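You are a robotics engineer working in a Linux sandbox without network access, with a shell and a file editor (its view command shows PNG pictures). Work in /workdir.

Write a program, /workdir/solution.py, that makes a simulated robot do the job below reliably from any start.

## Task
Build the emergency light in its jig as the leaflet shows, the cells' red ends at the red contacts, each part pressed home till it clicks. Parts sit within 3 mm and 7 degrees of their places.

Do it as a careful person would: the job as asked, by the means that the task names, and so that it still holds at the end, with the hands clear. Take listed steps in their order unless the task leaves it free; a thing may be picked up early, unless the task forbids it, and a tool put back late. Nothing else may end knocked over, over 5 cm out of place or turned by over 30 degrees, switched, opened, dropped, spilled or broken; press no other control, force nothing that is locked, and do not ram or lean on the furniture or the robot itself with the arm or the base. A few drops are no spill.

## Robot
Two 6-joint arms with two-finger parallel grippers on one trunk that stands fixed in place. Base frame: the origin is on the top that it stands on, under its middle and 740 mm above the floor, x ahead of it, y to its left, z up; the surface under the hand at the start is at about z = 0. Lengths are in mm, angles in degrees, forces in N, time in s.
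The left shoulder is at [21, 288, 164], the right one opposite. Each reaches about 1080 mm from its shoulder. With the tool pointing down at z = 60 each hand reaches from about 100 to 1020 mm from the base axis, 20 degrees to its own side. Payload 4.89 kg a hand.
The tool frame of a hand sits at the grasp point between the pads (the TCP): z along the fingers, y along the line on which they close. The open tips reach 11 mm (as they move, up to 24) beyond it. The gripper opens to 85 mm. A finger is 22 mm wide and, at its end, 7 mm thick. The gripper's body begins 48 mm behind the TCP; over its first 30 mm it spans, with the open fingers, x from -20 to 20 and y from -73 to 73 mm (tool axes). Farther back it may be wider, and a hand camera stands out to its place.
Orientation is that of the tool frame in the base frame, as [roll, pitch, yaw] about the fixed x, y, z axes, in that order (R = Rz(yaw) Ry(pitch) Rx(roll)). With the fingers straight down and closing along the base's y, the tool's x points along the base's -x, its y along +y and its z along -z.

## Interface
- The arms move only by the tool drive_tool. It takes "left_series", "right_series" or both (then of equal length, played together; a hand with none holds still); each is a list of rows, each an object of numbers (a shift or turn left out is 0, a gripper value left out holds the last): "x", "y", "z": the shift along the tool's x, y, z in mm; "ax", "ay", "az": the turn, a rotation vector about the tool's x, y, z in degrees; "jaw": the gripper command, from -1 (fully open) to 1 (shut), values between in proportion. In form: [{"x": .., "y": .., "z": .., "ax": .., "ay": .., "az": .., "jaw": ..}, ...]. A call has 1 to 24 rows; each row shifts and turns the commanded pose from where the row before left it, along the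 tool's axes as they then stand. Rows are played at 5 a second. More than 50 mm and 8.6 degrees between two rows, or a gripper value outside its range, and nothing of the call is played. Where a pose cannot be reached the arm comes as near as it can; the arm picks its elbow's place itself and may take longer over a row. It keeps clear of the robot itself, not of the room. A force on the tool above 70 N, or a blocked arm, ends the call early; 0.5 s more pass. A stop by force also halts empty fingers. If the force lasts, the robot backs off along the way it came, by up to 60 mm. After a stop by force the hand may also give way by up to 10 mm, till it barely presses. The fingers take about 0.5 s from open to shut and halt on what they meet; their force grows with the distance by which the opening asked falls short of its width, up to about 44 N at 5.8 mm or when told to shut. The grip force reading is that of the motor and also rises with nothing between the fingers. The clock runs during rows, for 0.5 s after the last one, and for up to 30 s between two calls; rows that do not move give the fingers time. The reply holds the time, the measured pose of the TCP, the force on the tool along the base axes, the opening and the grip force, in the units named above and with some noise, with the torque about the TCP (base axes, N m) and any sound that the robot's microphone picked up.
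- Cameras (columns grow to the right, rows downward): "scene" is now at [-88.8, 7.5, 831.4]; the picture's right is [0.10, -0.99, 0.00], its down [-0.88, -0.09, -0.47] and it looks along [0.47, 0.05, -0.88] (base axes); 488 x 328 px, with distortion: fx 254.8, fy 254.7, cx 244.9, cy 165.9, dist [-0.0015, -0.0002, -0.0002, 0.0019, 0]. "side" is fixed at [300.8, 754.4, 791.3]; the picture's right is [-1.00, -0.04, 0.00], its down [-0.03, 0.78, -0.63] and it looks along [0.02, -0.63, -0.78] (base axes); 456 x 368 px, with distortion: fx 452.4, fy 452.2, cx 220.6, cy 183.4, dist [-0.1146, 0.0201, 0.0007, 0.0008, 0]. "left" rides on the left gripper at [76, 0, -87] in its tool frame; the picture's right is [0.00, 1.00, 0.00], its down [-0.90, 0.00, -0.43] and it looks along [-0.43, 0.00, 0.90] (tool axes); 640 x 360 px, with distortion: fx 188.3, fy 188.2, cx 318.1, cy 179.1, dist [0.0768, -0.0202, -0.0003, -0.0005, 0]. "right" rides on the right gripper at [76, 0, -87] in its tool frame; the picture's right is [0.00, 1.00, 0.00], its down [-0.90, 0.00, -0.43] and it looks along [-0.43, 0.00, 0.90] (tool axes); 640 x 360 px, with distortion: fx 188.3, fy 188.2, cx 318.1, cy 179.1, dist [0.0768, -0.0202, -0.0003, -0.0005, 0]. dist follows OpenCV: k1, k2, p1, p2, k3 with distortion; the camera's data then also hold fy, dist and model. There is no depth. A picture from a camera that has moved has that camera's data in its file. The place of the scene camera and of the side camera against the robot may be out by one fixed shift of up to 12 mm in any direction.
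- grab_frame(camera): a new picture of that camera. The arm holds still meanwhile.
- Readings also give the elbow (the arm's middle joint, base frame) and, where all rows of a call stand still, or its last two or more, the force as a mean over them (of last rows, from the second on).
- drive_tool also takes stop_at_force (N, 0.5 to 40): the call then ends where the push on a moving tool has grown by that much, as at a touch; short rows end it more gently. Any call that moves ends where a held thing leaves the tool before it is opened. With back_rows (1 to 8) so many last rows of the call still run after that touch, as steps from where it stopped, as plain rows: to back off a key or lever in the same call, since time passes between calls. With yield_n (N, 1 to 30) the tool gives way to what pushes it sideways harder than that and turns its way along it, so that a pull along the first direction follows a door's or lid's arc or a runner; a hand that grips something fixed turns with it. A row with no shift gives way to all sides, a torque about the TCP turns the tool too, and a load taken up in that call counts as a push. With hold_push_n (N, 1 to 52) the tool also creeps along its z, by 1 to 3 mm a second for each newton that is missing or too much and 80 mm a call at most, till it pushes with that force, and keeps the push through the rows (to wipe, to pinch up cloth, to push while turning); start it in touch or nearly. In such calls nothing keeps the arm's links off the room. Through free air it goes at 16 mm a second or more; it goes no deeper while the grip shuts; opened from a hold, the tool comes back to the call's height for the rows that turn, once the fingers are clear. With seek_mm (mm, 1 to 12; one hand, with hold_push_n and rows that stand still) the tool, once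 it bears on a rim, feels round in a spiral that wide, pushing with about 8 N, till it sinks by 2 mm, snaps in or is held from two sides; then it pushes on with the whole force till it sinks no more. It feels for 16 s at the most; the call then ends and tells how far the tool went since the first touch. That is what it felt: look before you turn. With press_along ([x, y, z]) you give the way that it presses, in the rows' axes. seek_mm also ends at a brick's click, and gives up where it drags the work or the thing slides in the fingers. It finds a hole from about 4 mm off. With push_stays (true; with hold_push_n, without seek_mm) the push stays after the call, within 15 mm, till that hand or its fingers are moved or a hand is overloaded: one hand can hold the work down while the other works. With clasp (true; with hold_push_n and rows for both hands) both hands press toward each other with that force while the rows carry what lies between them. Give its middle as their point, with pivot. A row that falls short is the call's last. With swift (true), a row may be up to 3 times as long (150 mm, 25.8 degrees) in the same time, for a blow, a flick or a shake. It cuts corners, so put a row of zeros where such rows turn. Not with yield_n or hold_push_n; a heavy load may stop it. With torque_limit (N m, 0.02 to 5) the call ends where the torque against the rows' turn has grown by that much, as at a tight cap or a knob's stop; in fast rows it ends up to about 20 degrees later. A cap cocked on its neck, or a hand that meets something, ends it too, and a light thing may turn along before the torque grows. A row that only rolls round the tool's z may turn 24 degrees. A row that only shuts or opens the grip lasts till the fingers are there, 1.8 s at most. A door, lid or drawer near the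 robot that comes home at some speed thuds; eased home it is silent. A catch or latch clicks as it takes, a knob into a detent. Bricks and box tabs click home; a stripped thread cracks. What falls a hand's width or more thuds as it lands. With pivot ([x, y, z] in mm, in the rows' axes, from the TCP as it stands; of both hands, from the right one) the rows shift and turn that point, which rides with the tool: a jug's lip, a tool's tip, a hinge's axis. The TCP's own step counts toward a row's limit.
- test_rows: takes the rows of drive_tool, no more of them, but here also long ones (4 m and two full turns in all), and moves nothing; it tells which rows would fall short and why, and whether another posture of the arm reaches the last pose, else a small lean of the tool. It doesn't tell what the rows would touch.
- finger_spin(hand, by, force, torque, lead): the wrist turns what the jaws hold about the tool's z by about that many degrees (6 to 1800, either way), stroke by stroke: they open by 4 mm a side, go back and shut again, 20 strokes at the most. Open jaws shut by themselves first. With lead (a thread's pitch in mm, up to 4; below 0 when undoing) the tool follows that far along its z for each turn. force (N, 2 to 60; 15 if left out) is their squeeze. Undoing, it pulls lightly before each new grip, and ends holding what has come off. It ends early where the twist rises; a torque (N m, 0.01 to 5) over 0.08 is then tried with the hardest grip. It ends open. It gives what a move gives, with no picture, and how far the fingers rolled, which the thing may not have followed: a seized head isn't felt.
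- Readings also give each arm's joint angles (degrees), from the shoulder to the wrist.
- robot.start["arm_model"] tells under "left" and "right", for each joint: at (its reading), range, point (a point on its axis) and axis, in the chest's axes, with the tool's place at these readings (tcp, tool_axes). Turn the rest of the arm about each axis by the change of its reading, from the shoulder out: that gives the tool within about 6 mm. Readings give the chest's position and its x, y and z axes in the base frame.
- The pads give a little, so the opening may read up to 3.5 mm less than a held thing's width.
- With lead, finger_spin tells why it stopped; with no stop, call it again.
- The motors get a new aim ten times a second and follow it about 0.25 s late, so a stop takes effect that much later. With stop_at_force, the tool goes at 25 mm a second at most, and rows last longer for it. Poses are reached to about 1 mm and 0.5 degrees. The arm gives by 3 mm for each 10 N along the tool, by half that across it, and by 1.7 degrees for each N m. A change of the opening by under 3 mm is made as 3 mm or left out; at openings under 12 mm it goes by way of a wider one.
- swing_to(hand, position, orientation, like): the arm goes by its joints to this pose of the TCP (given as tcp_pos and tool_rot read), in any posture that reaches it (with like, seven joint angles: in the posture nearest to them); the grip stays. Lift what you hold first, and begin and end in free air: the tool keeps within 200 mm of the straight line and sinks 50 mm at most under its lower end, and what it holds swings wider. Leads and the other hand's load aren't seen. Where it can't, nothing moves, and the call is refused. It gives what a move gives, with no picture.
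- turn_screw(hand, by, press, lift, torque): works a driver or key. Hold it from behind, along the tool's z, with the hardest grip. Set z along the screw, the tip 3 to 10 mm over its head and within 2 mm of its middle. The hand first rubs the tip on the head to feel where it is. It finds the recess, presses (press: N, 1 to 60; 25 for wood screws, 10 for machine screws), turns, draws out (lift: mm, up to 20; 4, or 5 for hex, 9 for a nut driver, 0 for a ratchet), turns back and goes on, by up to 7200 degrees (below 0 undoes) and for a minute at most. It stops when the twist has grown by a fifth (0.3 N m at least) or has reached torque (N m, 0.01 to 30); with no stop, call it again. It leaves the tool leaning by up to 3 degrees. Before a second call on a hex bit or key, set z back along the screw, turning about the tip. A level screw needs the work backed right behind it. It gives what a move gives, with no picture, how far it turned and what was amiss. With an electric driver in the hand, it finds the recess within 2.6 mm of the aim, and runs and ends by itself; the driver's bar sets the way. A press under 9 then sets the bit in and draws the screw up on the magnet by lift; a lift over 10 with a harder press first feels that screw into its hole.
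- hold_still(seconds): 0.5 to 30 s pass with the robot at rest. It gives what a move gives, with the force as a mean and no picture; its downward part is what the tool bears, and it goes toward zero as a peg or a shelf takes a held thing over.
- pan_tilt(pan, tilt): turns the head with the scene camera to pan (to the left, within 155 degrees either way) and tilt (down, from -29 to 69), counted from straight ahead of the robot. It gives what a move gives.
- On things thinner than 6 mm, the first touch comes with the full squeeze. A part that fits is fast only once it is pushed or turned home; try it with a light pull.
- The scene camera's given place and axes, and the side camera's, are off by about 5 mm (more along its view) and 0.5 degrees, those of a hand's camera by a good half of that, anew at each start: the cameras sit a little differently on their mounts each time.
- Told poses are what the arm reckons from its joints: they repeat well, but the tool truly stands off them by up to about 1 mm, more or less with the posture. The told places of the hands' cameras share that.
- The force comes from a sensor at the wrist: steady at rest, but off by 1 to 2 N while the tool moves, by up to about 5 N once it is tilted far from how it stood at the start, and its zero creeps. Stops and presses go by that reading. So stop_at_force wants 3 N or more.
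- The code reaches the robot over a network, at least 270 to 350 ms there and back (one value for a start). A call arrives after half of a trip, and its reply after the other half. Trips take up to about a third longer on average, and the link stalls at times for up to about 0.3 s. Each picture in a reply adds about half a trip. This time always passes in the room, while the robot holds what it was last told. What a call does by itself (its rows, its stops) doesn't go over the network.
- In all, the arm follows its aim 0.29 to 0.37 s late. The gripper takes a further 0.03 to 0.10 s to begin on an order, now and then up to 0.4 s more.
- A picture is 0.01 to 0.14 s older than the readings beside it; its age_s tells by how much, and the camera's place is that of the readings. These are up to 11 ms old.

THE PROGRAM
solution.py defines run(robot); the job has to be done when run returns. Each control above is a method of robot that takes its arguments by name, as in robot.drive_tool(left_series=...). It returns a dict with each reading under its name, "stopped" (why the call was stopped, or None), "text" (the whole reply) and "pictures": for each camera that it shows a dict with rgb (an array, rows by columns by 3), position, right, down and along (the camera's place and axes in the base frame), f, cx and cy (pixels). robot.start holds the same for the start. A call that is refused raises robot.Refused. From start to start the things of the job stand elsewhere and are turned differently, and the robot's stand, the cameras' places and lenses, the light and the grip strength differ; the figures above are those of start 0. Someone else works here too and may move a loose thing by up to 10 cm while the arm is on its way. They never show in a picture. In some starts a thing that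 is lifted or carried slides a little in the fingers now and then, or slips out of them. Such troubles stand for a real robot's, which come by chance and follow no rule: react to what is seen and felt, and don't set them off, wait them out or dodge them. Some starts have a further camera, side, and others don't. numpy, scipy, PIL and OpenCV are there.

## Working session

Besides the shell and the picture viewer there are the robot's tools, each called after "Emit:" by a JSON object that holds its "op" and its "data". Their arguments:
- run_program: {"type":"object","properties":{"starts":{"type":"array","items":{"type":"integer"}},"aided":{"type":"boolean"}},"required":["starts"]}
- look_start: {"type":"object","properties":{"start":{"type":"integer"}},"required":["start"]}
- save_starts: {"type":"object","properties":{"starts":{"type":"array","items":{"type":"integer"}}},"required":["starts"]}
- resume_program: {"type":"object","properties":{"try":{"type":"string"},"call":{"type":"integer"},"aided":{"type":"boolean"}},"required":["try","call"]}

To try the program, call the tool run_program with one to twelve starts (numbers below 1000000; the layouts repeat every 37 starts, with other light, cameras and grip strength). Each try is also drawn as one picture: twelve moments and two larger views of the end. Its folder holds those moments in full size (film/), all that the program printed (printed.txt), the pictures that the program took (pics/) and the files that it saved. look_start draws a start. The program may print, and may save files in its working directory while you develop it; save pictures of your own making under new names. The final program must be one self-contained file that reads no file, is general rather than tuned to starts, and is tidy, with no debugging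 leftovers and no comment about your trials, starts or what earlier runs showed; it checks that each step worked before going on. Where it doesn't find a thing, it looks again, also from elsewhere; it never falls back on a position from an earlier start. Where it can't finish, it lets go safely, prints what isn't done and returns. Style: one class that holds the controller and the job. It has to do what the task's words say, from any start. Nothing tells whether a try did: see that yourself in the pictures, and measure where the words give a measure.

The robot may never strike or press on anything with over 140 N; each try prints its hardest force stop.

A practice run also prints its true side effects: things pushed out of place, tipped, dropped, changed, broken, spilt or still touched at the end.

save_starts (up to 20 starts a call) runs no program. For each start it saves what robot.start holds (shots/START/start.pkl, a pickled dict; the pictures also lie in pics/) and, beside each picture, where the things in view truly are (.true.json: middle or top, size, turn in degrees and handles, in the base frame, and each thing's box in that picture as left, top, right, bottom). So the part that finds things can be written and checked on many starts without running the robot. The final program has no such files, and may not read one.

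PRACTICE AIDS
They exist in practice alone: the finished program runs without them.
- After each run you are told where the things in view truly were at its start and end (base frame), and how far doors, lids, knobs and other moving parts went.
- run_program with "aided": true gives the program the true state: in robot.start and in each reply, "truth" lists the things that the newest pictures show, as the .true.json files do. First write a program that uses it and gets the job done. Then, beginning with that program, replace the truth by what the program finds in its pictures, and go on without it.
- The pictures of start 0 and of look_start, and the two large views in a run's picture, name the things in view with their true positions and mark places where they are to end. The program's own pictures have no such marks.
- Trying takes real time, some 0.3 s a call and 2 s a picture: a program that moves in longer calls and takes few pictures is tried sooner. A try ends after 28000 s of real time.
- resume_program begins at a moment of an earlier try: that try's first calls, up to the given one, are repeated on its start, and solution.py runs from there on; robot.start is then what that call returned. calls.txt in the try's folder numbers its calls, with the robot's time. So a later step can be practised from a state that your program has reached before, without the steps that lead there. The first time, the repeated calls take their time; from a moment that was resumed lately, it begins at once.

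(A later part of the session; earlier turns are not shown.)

View /workdir/pics/a.png

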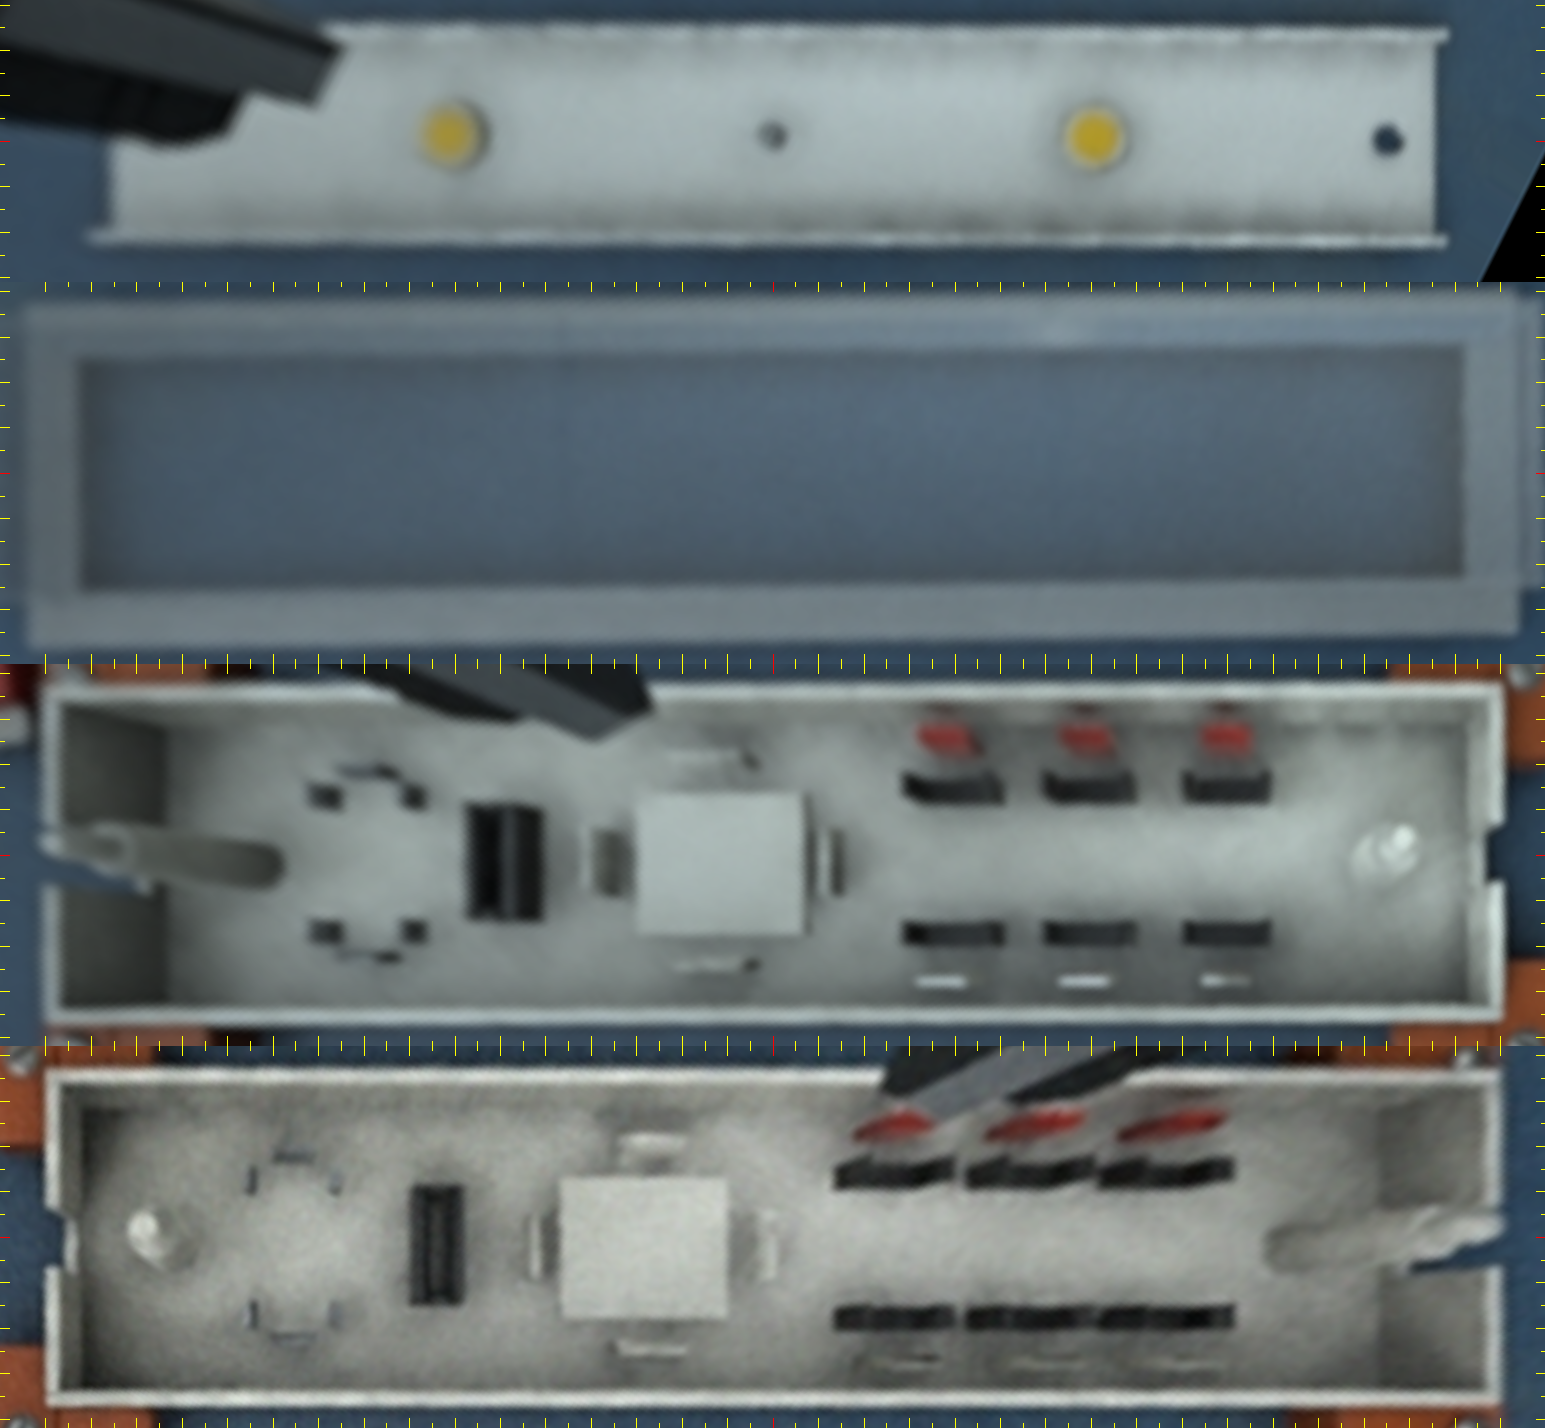

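View /workdir/pics/b.png

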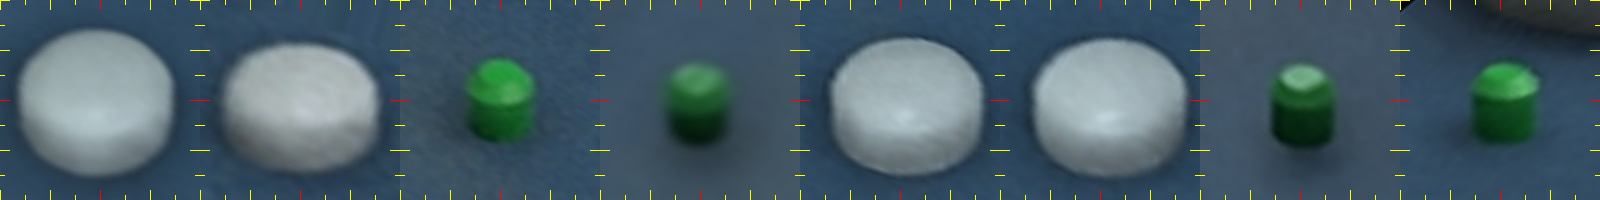

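```bash
cd /workdir/dev; ls -la . src; cat build.sh; cat src/a_head.py src/b_models.py src/b_kinds.py
```

```text
.:
total 116
drwxr-xr-x 3 agent agent 4096 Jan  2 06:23 .
drwxr-xr-x 8 agent agent 4096 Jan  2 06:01 ..
-rw-r--r-- 1 agent agent 4343 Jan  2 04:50 aid1.py
-rw-r--r-- 1 agent agent 4581 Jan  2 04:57 aid2.py
-rw-r--r-- 1 agent agent 6747 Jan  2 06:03 aided.py
-rw-r--r-- 1 agent agent 3176 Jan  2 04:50 base.py
-rwxr-xr-x 1 agent agent  313 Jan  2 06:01 build.sh
-rw-r--r-- 1 agent agent 3235 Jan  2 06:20 calib0.py
-rw-r--r-- 1 agent agent 1815 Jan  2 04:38 cam.py
-rw-r--r-- 1 agent agent  257 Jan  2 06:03 ds.py
-rw-r--r-- 1 agent agent 1258 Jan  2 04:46 kin.py
-rw-r--r-- 1 agent agent 1384 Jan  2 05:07 lay.py
-rw-r--r-- 1 agent agent 6929 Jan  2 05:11 m0.py
-rw-r--r-- 1 agent agent 3018 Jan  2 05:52 o1.txt
-rw-r--r-- 1 agent agent 2743 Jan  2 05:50 o2.txt
-rw-r--r-- 1 agent agent 2271 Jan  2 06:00 offline.py
drwxr-xr-x 2 agent agent 4096 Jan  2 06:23 src
-rw-r--r-- 1 agent agent 1006 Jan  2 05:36 stub.py
-rw-r--r-- 1 agent agent 5817 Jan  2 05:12 t0.py
-rw-r--r-- 1 agent agent 3173 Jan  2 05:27 t1.py
-rw-r--r-- 1 agent agent 2490 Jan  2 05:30 t2.py
-rw-r--r-- 1 agent agent  609 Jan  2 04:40 tri.py
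-rw-r--r-- 1 agent agent  306 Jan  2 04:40 truth.py
-rw-r--r-- 1 agent agent 2259 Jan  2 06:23 vis.py

src:
total 68
drwxr-xr-x 2 agent agent  4096 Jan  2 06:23 .
drwxr-xr-x 3 agent agent  4096 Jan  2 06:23 ..
-rw-r--r-- 1 agent agent  2659 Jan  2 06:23 a_head.py
-rw-r--r-- 1 agent agent  2880 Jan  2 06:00 b_kinds.py
-rw-r--r-- 1 agent agent  2570 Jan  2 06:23 b_models.py
-rw-r--r-- 1 agent agent 12022 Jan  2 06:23 c_motion.py
-rw-r--r-- 1 agent agent 11223 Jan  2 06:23 d_vision.py
-rw-r--r-- 1 agent agent  8561 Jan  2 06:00 e_plan.py
-rw-r--r-- 1 agent agent 11005 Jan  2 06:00 f_job.py
#!/bin/bash
# usage: build.sh part... ; concatenates into solution.py
cd /workdir/dev
case $1 in
 aided) { cat src/a_head.py; echo; cat src/b_kinds.py; echo; cat src/c_motion.py; echo; cat src/e_plan.py src/f_job.py aided.py; } > ../solution.py;;
esac
python3 -m py_compile ../solution.py && wc -l ../solution.py
"""Builds the emergency light in its jig, following the leaflet.

The hand cameras find every thing by fitting a small solid model of it. Each part is then carried to
its seat by whichever hand can do so, if need be by way of a free spot on the bench, and is pressed
till it clicks. Lengths are in mm and angles in degrees; poses are 4 x 4 matrices in the base frame.
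"""
import itertools
from types import SimpleNamespace as Record

import cv2
import numpy as np
from scipy.spatial import ConvexHull
from scipy.spatial.transform import Rotation

HANDS = ('left', 'right')
OTHER = {'left': 'right', 'right': 'left'}
SIDE = {'left': -1, 'right': 1}
UPPER_ARM, FOREARM, OFFSET, WRIST, FLANGE = 425., 392., 134., 100., 242.
UP = np.array([0., 0., 1.])
STILL = {'x': 0.}
HEADROOM = 32.
STIFFNESS = 2.6
ATTEMPTS = 7
inv, norm = np.linalg.inv, np.linalg.norm


def pose(x=0., y=0., z=0., yaw=0., pitch=0., roll=0.):
    T = np.eye(4)
    T[:3, :3] = Rotation.from_euler('xyz', [roll, pitch, yaw], degrees=True).as_matrix()
    T[:3, 3] = x, y, z
    return T


def apply(T, points):
    return np.asarray(points) @ T[:3, :3].T + T[:3, 3]


def shifted(T, by):
    T = T.copy()
    T[:3, 3] += by
    return T


def tip_reach(width):
    """How far the fingertips stand beyond the TCP at this opening."""
    return 24 - 57.15 * (1 - np.sqrt(1 - (width / 114.3 - .087) ** 2))


def grasp(tips, yaw, width, tilt=0.):
    """The tool pose with the fingertips at a point. At yaw 0 they close along y; tilt raises the camera."""
    return pose(*tips, yaw, tilt) @ DOWN @ pose(z=-tip_reach(width))


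def hand_spheres(width):
    """Spheres (x, y, z, radius) in the tool frame round fingers, linkage and camera, with their margins."""
    tip, half = tip_reach(width), width / 2
    finger = [(x, half + 3.5, tip - z, 4.7) for x in (-7.5, -3.75, 0, 3.75, 7.5) for z in (4.7, 8)]
    finger += [(x, half + 6.5, tip - z, 7.7) for x in (-5, 0, 5) for z in (14, 23, 32)]
    finger += [(x, half + y, tip - 47, 14) for x in (-8, 8) for y in (9, 21)]
    finger += [(0, half / 2 + 42, -42, 18), (0, 52 + half / 5, -62, 19), (0, half / 2 + 12, -50, 22)]
    finger = np.array(finger)
    return np.vstack([finger, finger * [1, -1, 1, 1], [(82, 0, -99, 29), (55, 0, -100, 19)]])


DOWN = pose(pitch=180)
LENS, SIGHT = np.array([76., 0., -87.]), np.array([-.24, 0., .97])
MAST = np.array([(0, 0, 10, 54), (0, 0, 45, 54), (0, 0, 80, 42), (52, 0, 108, 32), (22, 0, 108, 34), (-20, 0, 108, 36),
                 (-65, 0, 108, 36)] + [(.14 * (120 - z), 0, z, 30) for z in range(150, 860, 40)], float)
PARK = {'left': pose(420, 400, 430) @ DOWN, 'right': pose(400, -286, 430) @ DOWN}

# Colours are told apart in pictures that are balanced so that the mat has the colour MAT everywhere.
MAT = np.array([.56, .79, 1.], np.float32)
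RED, ORANGE, YELLOW, GREEN, WHITE, GREY, BLACK = range(7)


def block(colour, middle, size):
    return colour, np.array(list(itertools.product((-.5, .5), repeat=3))) * size + middle


def drum(colour, middle, rings, axis=2):
    """A solid of revolution about an axis, from (radius, place along the axis) of each of its rings."""
    angles = np.radians(np.arange(0, 360, 18))
    points = [(r * np.cos(a), r * np.sin(a), h) for r, h in rings for a in angles]
    return colour, np.roll(points, axis + 1, axis=1) + middle


def model(solids, spacing=1.5):
    """A thing made of coloured convex solids: their face planes and points spaced along their edges."""
    planes, starts, samples = [], [], []
    for index, (colour, corners) in enumerate(solids):
        hull = ConvexHull(corners)
        faces, face_of = np.unique(hull.equations.round(5) + 0., axis=0, return_inverse=True)
        starts.append(len(planes))
        planes += list(faces)
        for i, neighbours in enumerate(hull.neighbors):
            for j in neighbours[face_of[neighbours] > face_of[i]]:
                a, b = corners[np.intersect1d(hull.simplices[i], hull.simplices[j])]
                count = max(1, round(norm(b - a) / spacing))
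                samples += [np.r_[a + (b - a) * (k + .5) / count, (b - a) / count, index, starts[-1] + face_of[[i, j]]] for k in range(count)]
    samples = np.array(samples)
    return Record(solids=solids, planes=np.array(planes), starts=starts, colours=np.array([colour for colour, _ in solids]),
                  middles=np.array([corners.mean(0) for _, corners in solids]), points=samples[:, :3], steps=samples[:, 3:6],
                  solid=samples[:, 6].astype(int), faces=samples[:, 7:].astype(int))


CONTRAST = np.array([.2, .3, .25, .15, .2, .15, .1])


def gripper_solids(width):
    """Convex solids in the tool frame that hold what the hand's own camera sees of the gripper."""
    tip, half = tip_reach(width), width / 2
    finger = [(x, half + y, tip - z) for x in (-12, 12) for y, z in ((-1, 1), (8, 1), (15, 9), (19, 40), (-1, 40))]
    linkage = [(x * k, y, z) for k in (-1, 1) for x, y, z in ((14, half, tip - 38), (14, half + 33, tip - 40), (21, 72, -62), (21, 3, -55))]
    palm = [(x, y, z) for x in (-21, 21) for y in (-40, 40) for z in (-48, -70)]
    return [np.array(corners) * (1, side, 1) for corners in (finger, linkage) for side in (-1, 1)] + [np.array(palm, float)]


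# Each part is described as it sits in the housing, about the middle of its bounding box: x points away
# from the robot, y to the left, z up.
#   grip    the grasp that fits it: fingertips, closing direction, width and tilt
#   handle  middle and size of the block that the fingers may take
#   rests   how it can lie on the bench, the usual way first
#   turns   turns about z that leave it the same
#   mouth   the greatest height over its seat at which it can have entered its guides
#   caught  the height under which the guides hold it without the fingers
#   push    where the shut fingertips press it
def part(size, shapes, grip, rests, mouth, caught, handle=None, turns=(0, 180), push=None, clicks=True, force=36., hover=25.):
    return Record(size=np.array(size, float), shapes=shapes, grip=grasp(*grip), width=grip[2], rests=rests, turns=turns,
                  handle=np.array(handle or ((0, 0, 0), size), float), mouth=mouth, caught=caught,
                  push=push or [(0, 0, size[2] / 2)], clicks=clicks, force=force, hover=hover)


ROUND = tuple(range(0, 360, 30))
KINDS = {
    'grommet': part((20, 12, 19), [], ((0, 4.2, 1.5), -90, 20, -33), [pose(z=6, roll=90), pose(z=6, roll=-90)], 12, 11, force=0),
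    'board': part((44, 50, 19), [], ((0, 0, -2.5), 0, 20), [pose(z=9.5)], 4.5, 3, ((0, 0, 2.75), (26, 20, 13.5))),
    'fuse': part((26, 12, 22), [], ((0, 4.2, 2), -90, 26, -33), [pose(z=6, roll=90), pose(z=6, roll=-90)], 9.5, 6.5, force=26.),
    'terminal': part((40, 16, 18), [], ((0, 0, -1), 0, 16), [pose(z=9)], 5, 3),
    'cell': part((50, 14, 14), [], ((0, 0, -5), 0, 14), [pose(z=7)], 8.5, 7, turns=(0,)),
    'strip': part((46, 290, 9), [], ((0, 0, -3), 90, 46), [pose(z=4.5)], 8, 1.5, push=[(0, 110, -2.5), (0, -110, -2.5)], clicks=False, force=12.),
    'cap': part((13, 13, 13), [], ((0, 0, -2.5), 0, 13), [pose(z=6.5)], 5, 2.5, turns=ROUND),
    'dome': part((30, 30, 14), [], ((0, 0, -5.5), 0, 30), [pose(z=7)], 5, 3, turns=ROUND),
    'cover': part((74, 320, 34), [], ((0, 0, -4.5), 90, 56), [pose(z=17)], 6, 2.2, ((0, 0, 5.5), (56, 300, 23)), hover=38.),
    'rest': Record(size=np.array([40., 124, 12])),
    'stand': Record(size=np.array([44., 36, 12])),
}
STEPS = [('grommet', (0, 158.75, 14.5)), ('grommet', (0, -158.75, 14.5)),
         ('board', (0, 22, 16.5)), ('fuse', (0, 72, 15.5)), ('terminal', (0, 106, 13)),
         ('cell', (0, -35, 15)), ('cell', (0, -67, 15)), ('cell', (0, -99, 15)),
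         ('strip', (0, 0, 36.5)),
         ('cap', (0, 0, 40.5)), ('dome', (0, 70, 41)), ('dome', (0, -70, 41)),
         ('cover', (0, 0, 37))]
HOUSING_BOXES = [(pose(z=12), (74, 320, 24))] + [(pose(0, y, 20.5), (12, 12, 41)) for y in (-135, 135)]
JIG_BOXES = [(pose(x, y, 7.5), (28, 36, 15)) for x in (-37, 37) for y in (-160, 160)]
LEAFLET_BOXES = [(pose(24, 0, 115, pitch=-54), (330, 424, 60)), (pose(50, 0, 90), (96, 424, 180))]
```

```bash
cd /workdir/dev; cat src/c_motion.py src/d_vision.py
```

```text
class Job:
    """The controller of the two arms and their cameras, and the assembly that it carries out."""

    class Setback(Exception):
        """A step went wrong in a way that a new look and a new attempt may put right."""

    def __init__(self, robot):
        self.robot = robot
        self.reading = robot.start
        chest = np.array(robot.start['chest position'])
        self.base = {hand: chest + robot.start['arm_model'][hand]['point'][0] for hand in HANDS}
        self.things = []
        self.housing = self.leaflet = None
        self.walls = []
        self.load = None
        self.clicked = False
        self.mount = {hand: np.eye(4) for hand in HANDS}
        self.cast = {}

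    # ---- The arms ----

    def tcp(self, hand):
        return pose(*self.reading[hand + '_tcp_pos'], *self.reading[hand + '_tool_rot'][::-1])

    def width(self, hand):
        return self.reading[hand + '_gripper_width']

    def posture(self, hand, T):
        """Heading of the arm, radius of the wrist, height of the TCP and the three wrist angles."""
        wrist = T[:3, 3] - FLANGE * T[:3, 2] - self.base[hand]
        radius = np.sqrt(max(wrist[0] ** 2 + wrist[1] ** 2 - OFFSET ** 2, 1.))
        heading = np.degrees(np.arctan2(wrist[1], wrist[0]) - np.arctan2(SIDE[hand] * OFFSET, radius))
        angles = Rotation.from_matrix((pose(yaw=-heading) @ T @ DOWN)[:3, :3]).as_euler('YXZ', degrees=True)
        return np.r_[(heading + 180) % 360 - 180, radius, T[2, 3], angles]

    def links(self, hand, postures):
        """For each posture: the tool pose, spheres round the arm's links and whether the joints allow it."""
        S = np.atleast_2d(postures)
        heading, pitch = np.radians(S[:, 0]), np.radians(S[:, 3])
        out = np.c_[np.cos(heading), np.sin(heading), 0 * heading]
        across = SIDE[hand] * np.cross(UP, out)
        turn = Rotation.from_rotvec(np.outer(heading, UP)) * Rotation.from_euler('YXZ', S[:, 3:], degrees=True)
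        T = np.tile(np.eye(4), (len(S), 1, 1))
        T[:, :3, :3] = turn.as_matrix() @ DOWN[:3, :3]
        shoulder, along = self.base[hand] + 0 * out, T[:, :3, 2]
        height = S[:, 2] - FLANGE * along[:, 2] - shoulder[:, 2]
        a, b = S[:, 1] - WRIST * np.cos(pitch), height + WRIST * np.sin(pitch)
        span = np.hypot(a, b)
        rise = np.arctan2(b, a) + np.arccos(np.clip((UPPER_ARM ** 2 + span ** 2 - FOREARM ** 2) / (2 * UPPER_ARM * span), -1, 1))
        elbow = shoulder + UPPER_ARM * (out * np.cos(rise)[:, None] + np.outer(np.sin(rise), UP))
        wrist = shoulder + out * a[:, None] + np.outer(b, UP)
        centre = shoulder + out * S[:, 1:2] + np.outer(height, UP) + OFFSET * across
        T[:, :3, 3] = centre + FLANGE * along
        slope = np.degrees(np.arctan2(b - UPPER_ARM * np.sin(rise), a - UPPER_ARM * np.cos(rise)))
        bend = (90 - slope) % 360 - S[:, 3]
        allowed = ((abs(S[:, 0]) < 166) & (S[:, 1] > 60) & (span > 135) & (span < 795) & (rise < np.pi)
                   & (bend > -62) & (bend < 268) & (abs(S[:, 4]) < 72) & (abs(S[:, 5]) < 170))
        spheres = [(shoulder + UP * z, r) for z, r in ((-150, 76), (-110, 68), (-70, 62), (-25, 62), (20, 62))]
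        spheres += [(shoulder + across * d, 62) for d in (55, 105, 155)]
        spheres += [(shoulder + (elbow - shoulder) * t + across * 138, 53) for t in np.linspace(.12, .9, 8)]
        spheres += [(elbow + across * d, 58) for d in (20, 80, 145)]
        spheres += [(elbow + (wrist - elbow) * t + across * 7, 41) for t in np.linspace(.12, .92, 9)]
        spheres += [(wrist + across * d, 43) for d in (-12, 35, 85, 134)] + [((wrist + across * OFFSET + centre) / 2, 43)]
        spheres += [(centre + along * d, 43) for d in (-20, 20, 60, 95, 130, 158)]
        return T, np.stack([np.c_[p, np.full(len(S), r)] for p, r in spheres], 1), allowed

    def obstacles(self, without=(), housing=True, floor=0.):
        """Everything that stands on the bench or round it, as boxes: inverse poses and half sizes."""
        boxes = [(thing.pose, KINDS[thing.name].size) for thing in self.things if not any(thing is t for t in without)]
        if self.housing is not None:
            boxes += [(self.housing @ T, size) for T, size in JIG_BOXES + HOUSING_BOXES * housing]
        if self.leaflet is not None:
            boxes += [(self.leaflet @ T, np.add(size, 16)) for T, size in LEAFLET_BOXES]
        boxes += self.walls + [(pose(z=floor - 100), (4000, 4000, 200))]
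        return inv([T for T, _ in boxes]), np.array([size for _, size in boxes]) / 2

    @staticmethod
    def box_gaps(spheres, boxes):
        frames, halves = boxes
        local = np.einsum('bij,...j->...bi', frames[:, :3, :3], spheres[..., :3]) + frames[:, :3, 3]
        beyond = abs(local) - halves
        return norm(np.maximum(beyond, 0), axis=-1) + np.minimum(beyond.max(-1), 0) - spheres[..., 3:]

    def clearance(self, hand, postures, width, boxes, load=None, other=None):
        """For each posture, the room left over the safe distance: to the things, and to the robot itself."""
        def gap(a, b):
            return (norm(a[:, :, None, :3] - b[:, None, :, :3], axis=3) - a[:, :, None, 3] - b[:, None, :, 3]).min((1, 2))

        def carried(local):
            centres = np.einsum('nij,mj->nmi', T[:, :3, :3], local[:, :3]) + T[:, None, :3, 3]
            return np.concatenate([centres, np.tile(local[:, 3:], (len(T), 1, 1))], 2)

        T, arm, allowed = self.links(hand, postures)
        idle = self.links(OTHER[hand], self.posture(OTHER[hand], self.tcp(OTHER[hand]) if other is None else other))
        idle = np.concatenate([idle[1], [[(*idle[0][0, :3, 3], 45)]]], 1)
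        tool = carried(hand_spheres(width))
        moving = np.concatenate([arm[:, 5:], tool], 1)
        room = np.minimum(self.box_gaps(tool, boxes).min((1, 2)), self.box_gaps(arm[:, 5:], boxes).min((1, 2)) - 10)
        body = np.min([gap(moving[:, 23:], arm[:, :16]) - 16, gap(moving[:, 32:], arm[:, 19:28]), gap(moving, idle) - 22,
                       gap(moving, MAST[None]) * 4], axis=0)
        if load is not None:
            cargo = carried(load)
            room = np.minimum(room, self.box_gaps(cargo, boxes).min((1, 2)))
            body = np.min([body, 4 * gap(cargo, arm[:, :16]) + 20, 4 * gap(cargo, idle) + 20, 4 * gap(cargo, MAST[None]) + 20], axis=0)
        return np.where(allowed, room, -1e3), body

    def sweep(self, hand, a, b, step=45., turn=8.):
        """Postures from a to b, spaced so that each pair of them makes one row."""
        T = self.links(hand, np.linspace(a, b, 13))[0]
        length = 12 * norm(np.diff(T[:, :3, 3], axis=0), axis=1).max()
        angle = 12 * np.degrees(Rotation.from_matrix(T[:-1, :3, :3].transpose(0, 2, 1) @ T[1:, :3, :3]).magnitude().max())
        return np.linspace(a, b, 1 + int(np.ceil(max(length / step, angle / turn, 1))))

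    def routes(self, hand, start, goal, width, load=None, without=(), other=None):
        """Free ways between two tool poses, lowest first, each as the postures at its corners."""
        low, high = self.obstacles(without), self.obstacles(without, floor=HEADROOM)
        a, b = self.posture(hand, start), self.posture(hand, goal)
        room, body = self.clearance(hand, [a, b], width, low, load, other)
        if room[1] < -1 or body[1] < -1:
            return

        def free(u, v, boxes, need_room, need_body):
            gaps = self.clearance(hand, self.sweep(hand, u, v, 14., 5.), width, boxes, load, other)
            return gaps[0].min() >= need_room and gaps[1].min() >= need_body

        def lifted(i, height):
            end = (a, b)[i]
            need_body = min(body[i], 20) - 4
            for out, aside in ((0, 0), (110, 0), (0, -12), (60, -24)):
                corner = end + [aside * SIDE[hand], out, max(0., height - end[2]), 0, 0, 0]
                if free(corner, corner, high, 10, need_body) and free(end, corner, low, min(room[i], 1) - 1.5, need_body):
                    return corner

        for height in min(a[2], b[2]) + np.array([0, 15, 30, 50, 75, 110, 170, 250, 340]):
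            u, v = lifted(0, height), lifted(1, height)
            if u is None or v is None or height > 520:
                continue
            need_body = min(24, self.clearance(hand, [u, v], width, low, load, other)[1].min() - 4)
            top, middle = max(u[2], v[2]), (u + v) / 2
            for vias in ([], [np.r_[middle[0], 430, middle[2:]]], [np.r_[u[:3], v[3:]]], [np.r_[v[:3], u[3:]]],
                         [np.r_[u[0], 430, u[2:]], np.r_[v[0], 430, v[2:]]],
                         [np.r_[20 * SIDE[hand], 430, top, 0, 0, end[5]] for end in (u, v)]):
                corners = [u, *vias, v]
                if all(free(p, q, high, 9, need_body) for p, q in zip(corners, corners[1:])):
                    yield [a, *corners, b]
                    break

    @staticmethod
    def rows(poses):
        steps = [inv(a) @ b for a, b in zip(poses, poses[1:])]
        values = [np.r_[s[:3, 3], Rotation.from_matrix(s[:3, :3]).as_rotvec(degrees=True)] for s in steps]
        return [dict(zip(('x', 'y', 'z', 'ax', 'ay', 'az'), map(float, v))) for v in values]

    @staticmethod
    def line(a, b, step):
        move, spin = b[:3, 3] - a[:3, 3], Rotation.from_matrix(a[:3, :3].T @ b[:3, :3]).as_rotvec()
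        count = int(np.ceil(max(norm(move) / step, np.degrees(norm(spin)) / 7, 1)))
        poses = [shifted(a, move * i / count) for i in range(count + 1)]
        for i, T in enumerate(poses):
            T[:3, :3] = a[:3, :3] @ Rotation.from_rotvec(spin * i / count).as_matrix()
        return poses

    def drive(self, hand, rows, **options):
        """Plays the rows and tells whether they ran to their end."""
        for i in range(0, len(rows), 24):
            self.reading = self.robot.drive_tool(**{hand + '_series': rows[i:i + 24]}, **options)
            self.clicked |= any('heard' in line and 'snap' in line for line in self.reading['text'].splitlines())
            if self.reading['stopped'] or 'out of reach' in self.reading['text']:
                return False
        return True

    def move(self, hand, T, step=20., **options):
        return self.drive(hand, self.rows(self.line(self.tcp(hand), T, step)) + [STILL], **options)

    def grip(self, hand, width):
        self.drive(hand, [{'jaw': float(np.clip(1 - width / 42.5, -1, 1))}])
        return self.width(hand)

    def in_reach(self, hand, poses):
        poses = [poses[i] for i in np.unique(np.linspace(0, len(poses) - 1, 25).round().astype(int))]
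        try:
            return 'fall short' not in self.robot.test_rows(**{hand + '_series': self.rows(poses)})['text']
        except self.robot.Refused:
            return False

    def travel(self, hand, goal, opening=None, then=()):
        """Takes the hand through free air to a pose, if it can get there and on to the poses in `then`."""
        width = max(self.width(hand), opening or 0)
        load = self.load.spheres if self.load and self.load.hand == hand else None
        without = [self.load.thing] if self.load else []
        for corners in itertools.islice(self.routes(hand, self.tcp(hand), goal, width, load, without), 3):
            legs = [self.links(hand, self.sweep(hand, a, b))[0] for a, b in zip(corners, corners[1:]) if abs(a - b).max() > .3]
            if not self.in_reach(hand, [self.tcp(hand), *(T for leg in legs for T in leg[1:]), goal, *then]):
                continue
            rows = [row for leg in legs for row in self.rows(leg) + [STILL]] or [STILL]
            if opening is not None:
                rows[0] = dict(rows[0], jaw=float(1 - opening / 42.5))
            if not self.drive(hand, rows):
                raise self.Setback(f'the {hand} hand was stopped on its way')
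            return True
        return False

    def park(self, hand):
        if norm(self.tcp(hand)[:3, 3] - PARK[hand][:3, 3]) > 15 and not self.travel(hand, PARK[hand]):
            raise self.Setback(f'the {hand} hand finds no way clear of the bench')

    # ---- Pictures ----

    def look(self, hand):
        return self.view(hand, self.robot.grab_frame(camera=hand)['pictures'][hand])

    def view(self, hand, picture):
        """A hand camera's picture, freed of distortion and colour cast, with the robot's own parts marked in it."""
        K = np.array([[picture['f'], 0, picture['cx']], [0, picture['f'], picture['cy']], [0, 0, 1]])
        lens = K + np.diag([0, picture['fy'] - picture['f'], 0])
        height, width = picture['rgb'].shape[:2]
        grid = cv2.initUndistortRectifyMap(lens, np.array(picture['dist']), None, K, (width, height), cv2.CV_32FC1)
        rgb = cv2.remap(picture['rgb'].astype(np.float32), *grid, cv2.INTER_CUBIC, borderMode=cv2.BORDER_REPLICATE)
        told = np.eye(4)
        told[:3, :3] = Rotation.from_matrix(np.transpose([picture[axis] for axis in ('right', 'down', 'along')])).as_matrix()
        told[:3, 3] = picture['position']
        view = Record(hand=hand, pose=told @ self.mount[hand], f=picture['f'], centre=K[:2, 2], light=rgb.mean(2),
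                      tool=self.tcp(hand), width=self.width(hand))
        rays = np.dstack([*np.meshgrid(np.arange(1.5, width, 4) - K[0, 2], np.arange(1.5, height, 4) - K[1, 2]),
                          np.full((height // 4, width // 4), view.f)]) @ view.pose[:3, :3].T
        rays /= norm(rays, axis=2, keepdims=True)
        view.depth = cv2.resize(self.robot_depth(view, rays), (width, height), interpolation=cv2.INTER_NEAREST)
        view.depth[(abs(grid[0] - width / 2) > width / 2 - 1) | (abs(grid[1] - height / 2) > height / 2 - 1)] = 0
        for corners in gripper_solids(view.width):
            self.blank(view, apply(view.tool, corners))
        view.rgb = self.balanced(view, rgb, rays)
        r, g, b = cv2.split(cv2.GaussianBlur(view.rgb, (0, 0), .5))
        low, high = np.minimum(np.minimum(r, g), b), np.maximum(np.maximum(r, g), b)
        view.tones = np.stack([r - np.maximum(g, b), r - b, np.minimum(r, g) - b, g - np.maximum(r, b), low, 2 * r - b, -high])
        return view

    def robot_depth(self, view, rays):
        """How far each ray runs before it meets an arm or the mast."""
        arms = [self.links(hand, self.posture(hand, self.tcp(hand)))[1][0] for hand in (view.hand, OTHER[view.hand])]
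        other = hand_spheres(self.width(OTHER[view.hand]))
        spheres = np.vstack([arms[0][:28], arms[1], MAST, np.c_[apply(self.tcp(OTHER[view.hand]), other[:, :3]), other[:, 3]]])
        to = (spheres[:, :3] - view.pose[:3, 3]).astype(np.float32)
        along = rays.astype(np.float32) @ to.T
        inside = along ** 2 - (to ** 2).sum(1) + (spheres[:, 3].astype(np.float32) + 4) ** 2
        return np.where((inside > 0) & (along > 0), along - np.sqrt(abs(inside)), 1e4).min(2).astype(np.float32)

    def balanced(self, view, rgb, rays):
        """Takes the camera's colour cast and the shadows out of a picture by what it shows of the mat."""
        small = cv2.resize(rgb, rays.shape[1::-1], interpolation=cv2.INTER_AREA) + 1
        reach = view.pose[2, 3] / np.maximum(-rays[..., 2], 1e-3)
        mat = self.on_mat(view.pose[:3, 3] + rays * reach[..., None]) & (view.depth[2::4, 2::4] > reach)
        if view.hand not in self.cast:
            blue = small[mat & (small[..., 2] > 1.25 * small[..., 0])]
            self.cast[view.hand] = np.median(blue / blue[:, 2:], axis=0) / MAT
        small /= self.cast[view.hand]
        mat &= abs(small / small[..., 2:] - MAT).max(2) < .1
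        usual = np.median(small[mat, 2]) if mat.sum() > 50 else np.median(small)
        weight = mat * np.float32(1)
        level = (cv2.GaussianBlur(small[..., 2] * weight, (0, 0), 5) + .01 * usual) / (cv2.GaussianBlur(weight, (0, 0), 5) + .01)
        return (rgb / self.cast[view.hand] / cv2.resize(level, rgb.shape[1::-1])[..., None]).astype(np.float32)

    def on_mat(self, points):
        """Which points lie over the mat; before the jig is found, over the part of it straight ahead."""
        if self.housing is None:
            return (abs(points[..., 0] - 380) < 280) & (abs(points[..., 1]) < 510)
        offset = points - self.housing[:3, 3]
        return (abs(offset[..., 0] + 20) < 385) & (abs(offset[..., 1] - 10) < 595)

    @staticmethod
    def project(view, points):
        q = (points - view.pose[:3, 3]) @ view.pose[:3, :3]
        return view.centre + view.f * q[..., :2] / np.maximum(q[..., 2:], 1.), q[..., 2]

    def blank(self, view, corners):
        """Marks the part of a picture that a convex solid takes up."""
        points = np.vstack([corners[:, None] + (corners[None] - corners[:, None]) * t for t in (0, .1, .2, .35, .5)]).reshape(-1, 3)
        pixels, depth = self.project(view, points)
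        if (depth > 10).sum() > 2:
            cv2.fillConvexPoly(view.depth, cv2.convexHull(pixels[depth > 10].round().astype(np.int32)), 0.)

    def in_sight(self, view, points, border=3):
        pixels, depth = self.project(view, points)
        inside = (depth > 20) & (pixels > border).all(-1) & (pixels < np.array(view.depth.shape[::-1]) - 1 - border).all(-1)
        at = np.where(inside[..., None], pixels, 0).round().astype(int)
        return inside & (view.depth[at[..., 1], at[..., 0]] > norm(points - view.pose[:3, 3], axis=-1))

    # ---- Fitting models to pictures ----

    def contour(self, view, shape, T):
        """Where the solids of a model at pose T should show their outlines: points, outward normals, colours, lengths."""
        eye = apply(inv(T), view.pose[:3, 3])
        height = shape.planes[:, :3] @ eye + shape.planes[:, 3]
        rim = np.flatnonzero((height[shape.faces[:, 0]] > 0) != (height[shape.faces[:, 1]] > 0))
        rim = rim[self.in_sight(view, apply(T, shape.points[rim]))]
        points, solid = shape.points[rim], shape.solid[rim]
        normals = np.cross(shape.steps[rim], points - eye)
        lengths = norm(normals, axis=1) / norm(points - eye, axis=1) ** 2 * view.f
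        normals *= (np.sign(((points - shape.middles[solid]) * normals).sum(1)) / (norm(normals, axis=1) + 1e-9))[:, None]
        slope = (points + .6 * normals - eye) @ shape.planes[:, :3].T
        cross = -height / np.where(abs(slope) < 1e-9, 1e-9, slope)
        enter = np.maximum.reduceat(np.where(slope < 0, cross, -np.inf), shape.starts, axis=1)
        leave = np.minimum.reduceat(np.where(slope >= 0, cross, np.inf), shape.starts, axis=1)
        enter = np.where((enter < leave) & (leave > 0), enter, np.inf)
        first, colours = enter.min(1, initial=np.inf), shape.colours[solid]
        shown = np.isinf(first) | ((first > 1 - 1.5 / norm(points - eye, axis=1)) & (shape.colours[enter.argmin(1)] != colours))
        return apply(T, points[shown]), normals[shown] @ T[:3, :3].T, colours[shown], lengths[shown]

    def edges(self, view, points, normals, colours, reach):
        """For outline points: how many pixels farther out the picture has that edge, and how strongly."""
        pixels, depth = self.project(view, points)
        outward = normals @ view.pose[:3, :2]
        scale = norm(outward, axis=1)
        steps = np.arange(-np.ceil(reach) - 1.5, np.ceil(reach) + 1.6, .5)
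        at = pixels[:, None] + (outward / scale[:, None])[:, None] * steps[:, None]
        rows = np.clip(at[..., 1], 0, view.depth.shape[0] - 1) + view.depth.shape[0] * colours[:, None]
        tone = cv2.remap(view.tones.reshape(-1, view.depth.shape[1]), at[..., 0].astype(np.float32), rows.astype(np.float32),
                         cv2.INTER_LINEAR, borderMode=cv2.BORDER_REPLICATE)
        drop = (tone[:, :-4] + tone[:, 1:-3] - tone[:, 3:-1] - tone[:, 4:]) / 2
        steps = steps[2:-2]
        peaks = np.where((drop[:, 1:-1] >= drop[:, :-2]) & (drop[:, 1:-1] > drop[:, 2:]), drop[:, 1:-1], 0)
        best = 1 + (np.sqrt(np.maximum(peaks, 0)) / (1 + (steps[1:-1] / reach) ** 2)).argmax(1)
        a, b, c = (drop[np.arange(len(drop)), best + i] for i in (-1, 0, 1))
        offset = steps[best] + np.clip(.25 * (c - a) / np.maximum(2 * b - a - c, 1e-6), -.25, .25)
        strength = np.clip(peaks[np.arange(len(drop)), best - 1] / CONTRAST[colours], 0, 1)
        return offset, strength, normals * (view.f / depth / scale)[:, None]

    def fit(self, views, shape, T, spread, reach=(5, 4, 3, 2, 1.5, 1.5), frame=None):
        """Moves a model from pose T till its outlines lie on the edges in the pictures.

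        `spread` tells how far it may be expected to be off, in shifts along and turns about the axes of `frame`.
        The result has the pose, the share of the outline that was found and its length in pixels.
        """
        frame = pose(*T[:3, 3]) if frame is None else frame
        spread, total = np.r_[spread[:3], np.radians(spread[3:])], np.zeros(6)
        for width in reach:
            rows, offsets, weights, expected = [], [], [], 1e-6
            for view in views:
                points, normals, colours, lengths = self.contour(view, shape, T)
                if len(points):
                    offset, strength, gain = self.edges(view, points, normals, colours, width)
                    rows.append(np.c_[gain @ frame[:3, :3], np.cross(points - frame[:3, 3], gain) @ frame[:3, :3]] * spread)
                    offsets.append(offset)
                    weights.append(strength * lengths)
                    expected += lengths.sum()
            if not rows:
                return Record(pose=T, support=0., length=0.)
            J, offsets, weights, change = np.vstack(rows), np.concatenate(offsets), np.concatenate(weights), np.zeros(6)
            for tolerance in (width, width / 2, width / 3):
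                w = weights / (1 + ((offsets - J @ change) / tolerance) ** 2) ** 2
                change = np.linalg.solve(J.T @ (J * w[:, None]) + np.eye(6), J.T @ (w * offsets) - total)
            total += change
            step = pose(*(change * spread)[:3])
            step[:3, :3] = Rotation.from_rotvec((change * spread)[3:]).as_matrix()
            T = frame @ step @ inv(frame) @ T
        found = weights @ np.exp(-(offsets - J @ change) ** 2 / 1.2)
        return Record(pose=T, support=found / expected, length=found)

    def calibrate(self, view):
        """Finds how a camera truly sits on its hand from the light strips along the two finger pads."""
        tip, half = tip_reach(view.width), view.width / 2
        strips = model([block(0, (10.95, side * (half + 3.8), tip - 19), (.1, 5.15, 37)) for side in (-1, 1)], 1.)
        lower = strips.points[:, 2] < tip - 13
        for name in ('points', 'steps', 'solid', 'faces'):
            setattr(strips, name, getattr(strips, name)[lower])
        shades = np.log(cv2.GaussianBlur(view.light, (0, 0), .6) + 12)
        plain = Record(**{**vars(view), 'tones': shades[None] * CONTRAST[0] / .15, 'depth': np.full_like(view.depth, 1e4)})
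        fits = [self.fit([plain], strips, shifted(view.tool, view.pose[:3, :3] @ offset), (8, 8, 8, .05, .05, .1), frame=view.pose)
                for offset in itertools.product((-4, 0, 4), (-4, 0, 4), (-4, 4))]
        best = max(fits, key=lambda fit: fit.support)
        self.mount[view.hand] = self.mount[view.hand] @ inv(view.pose) @ view.tool @ inv(best.pose) @ view.pose
        return best.support
```

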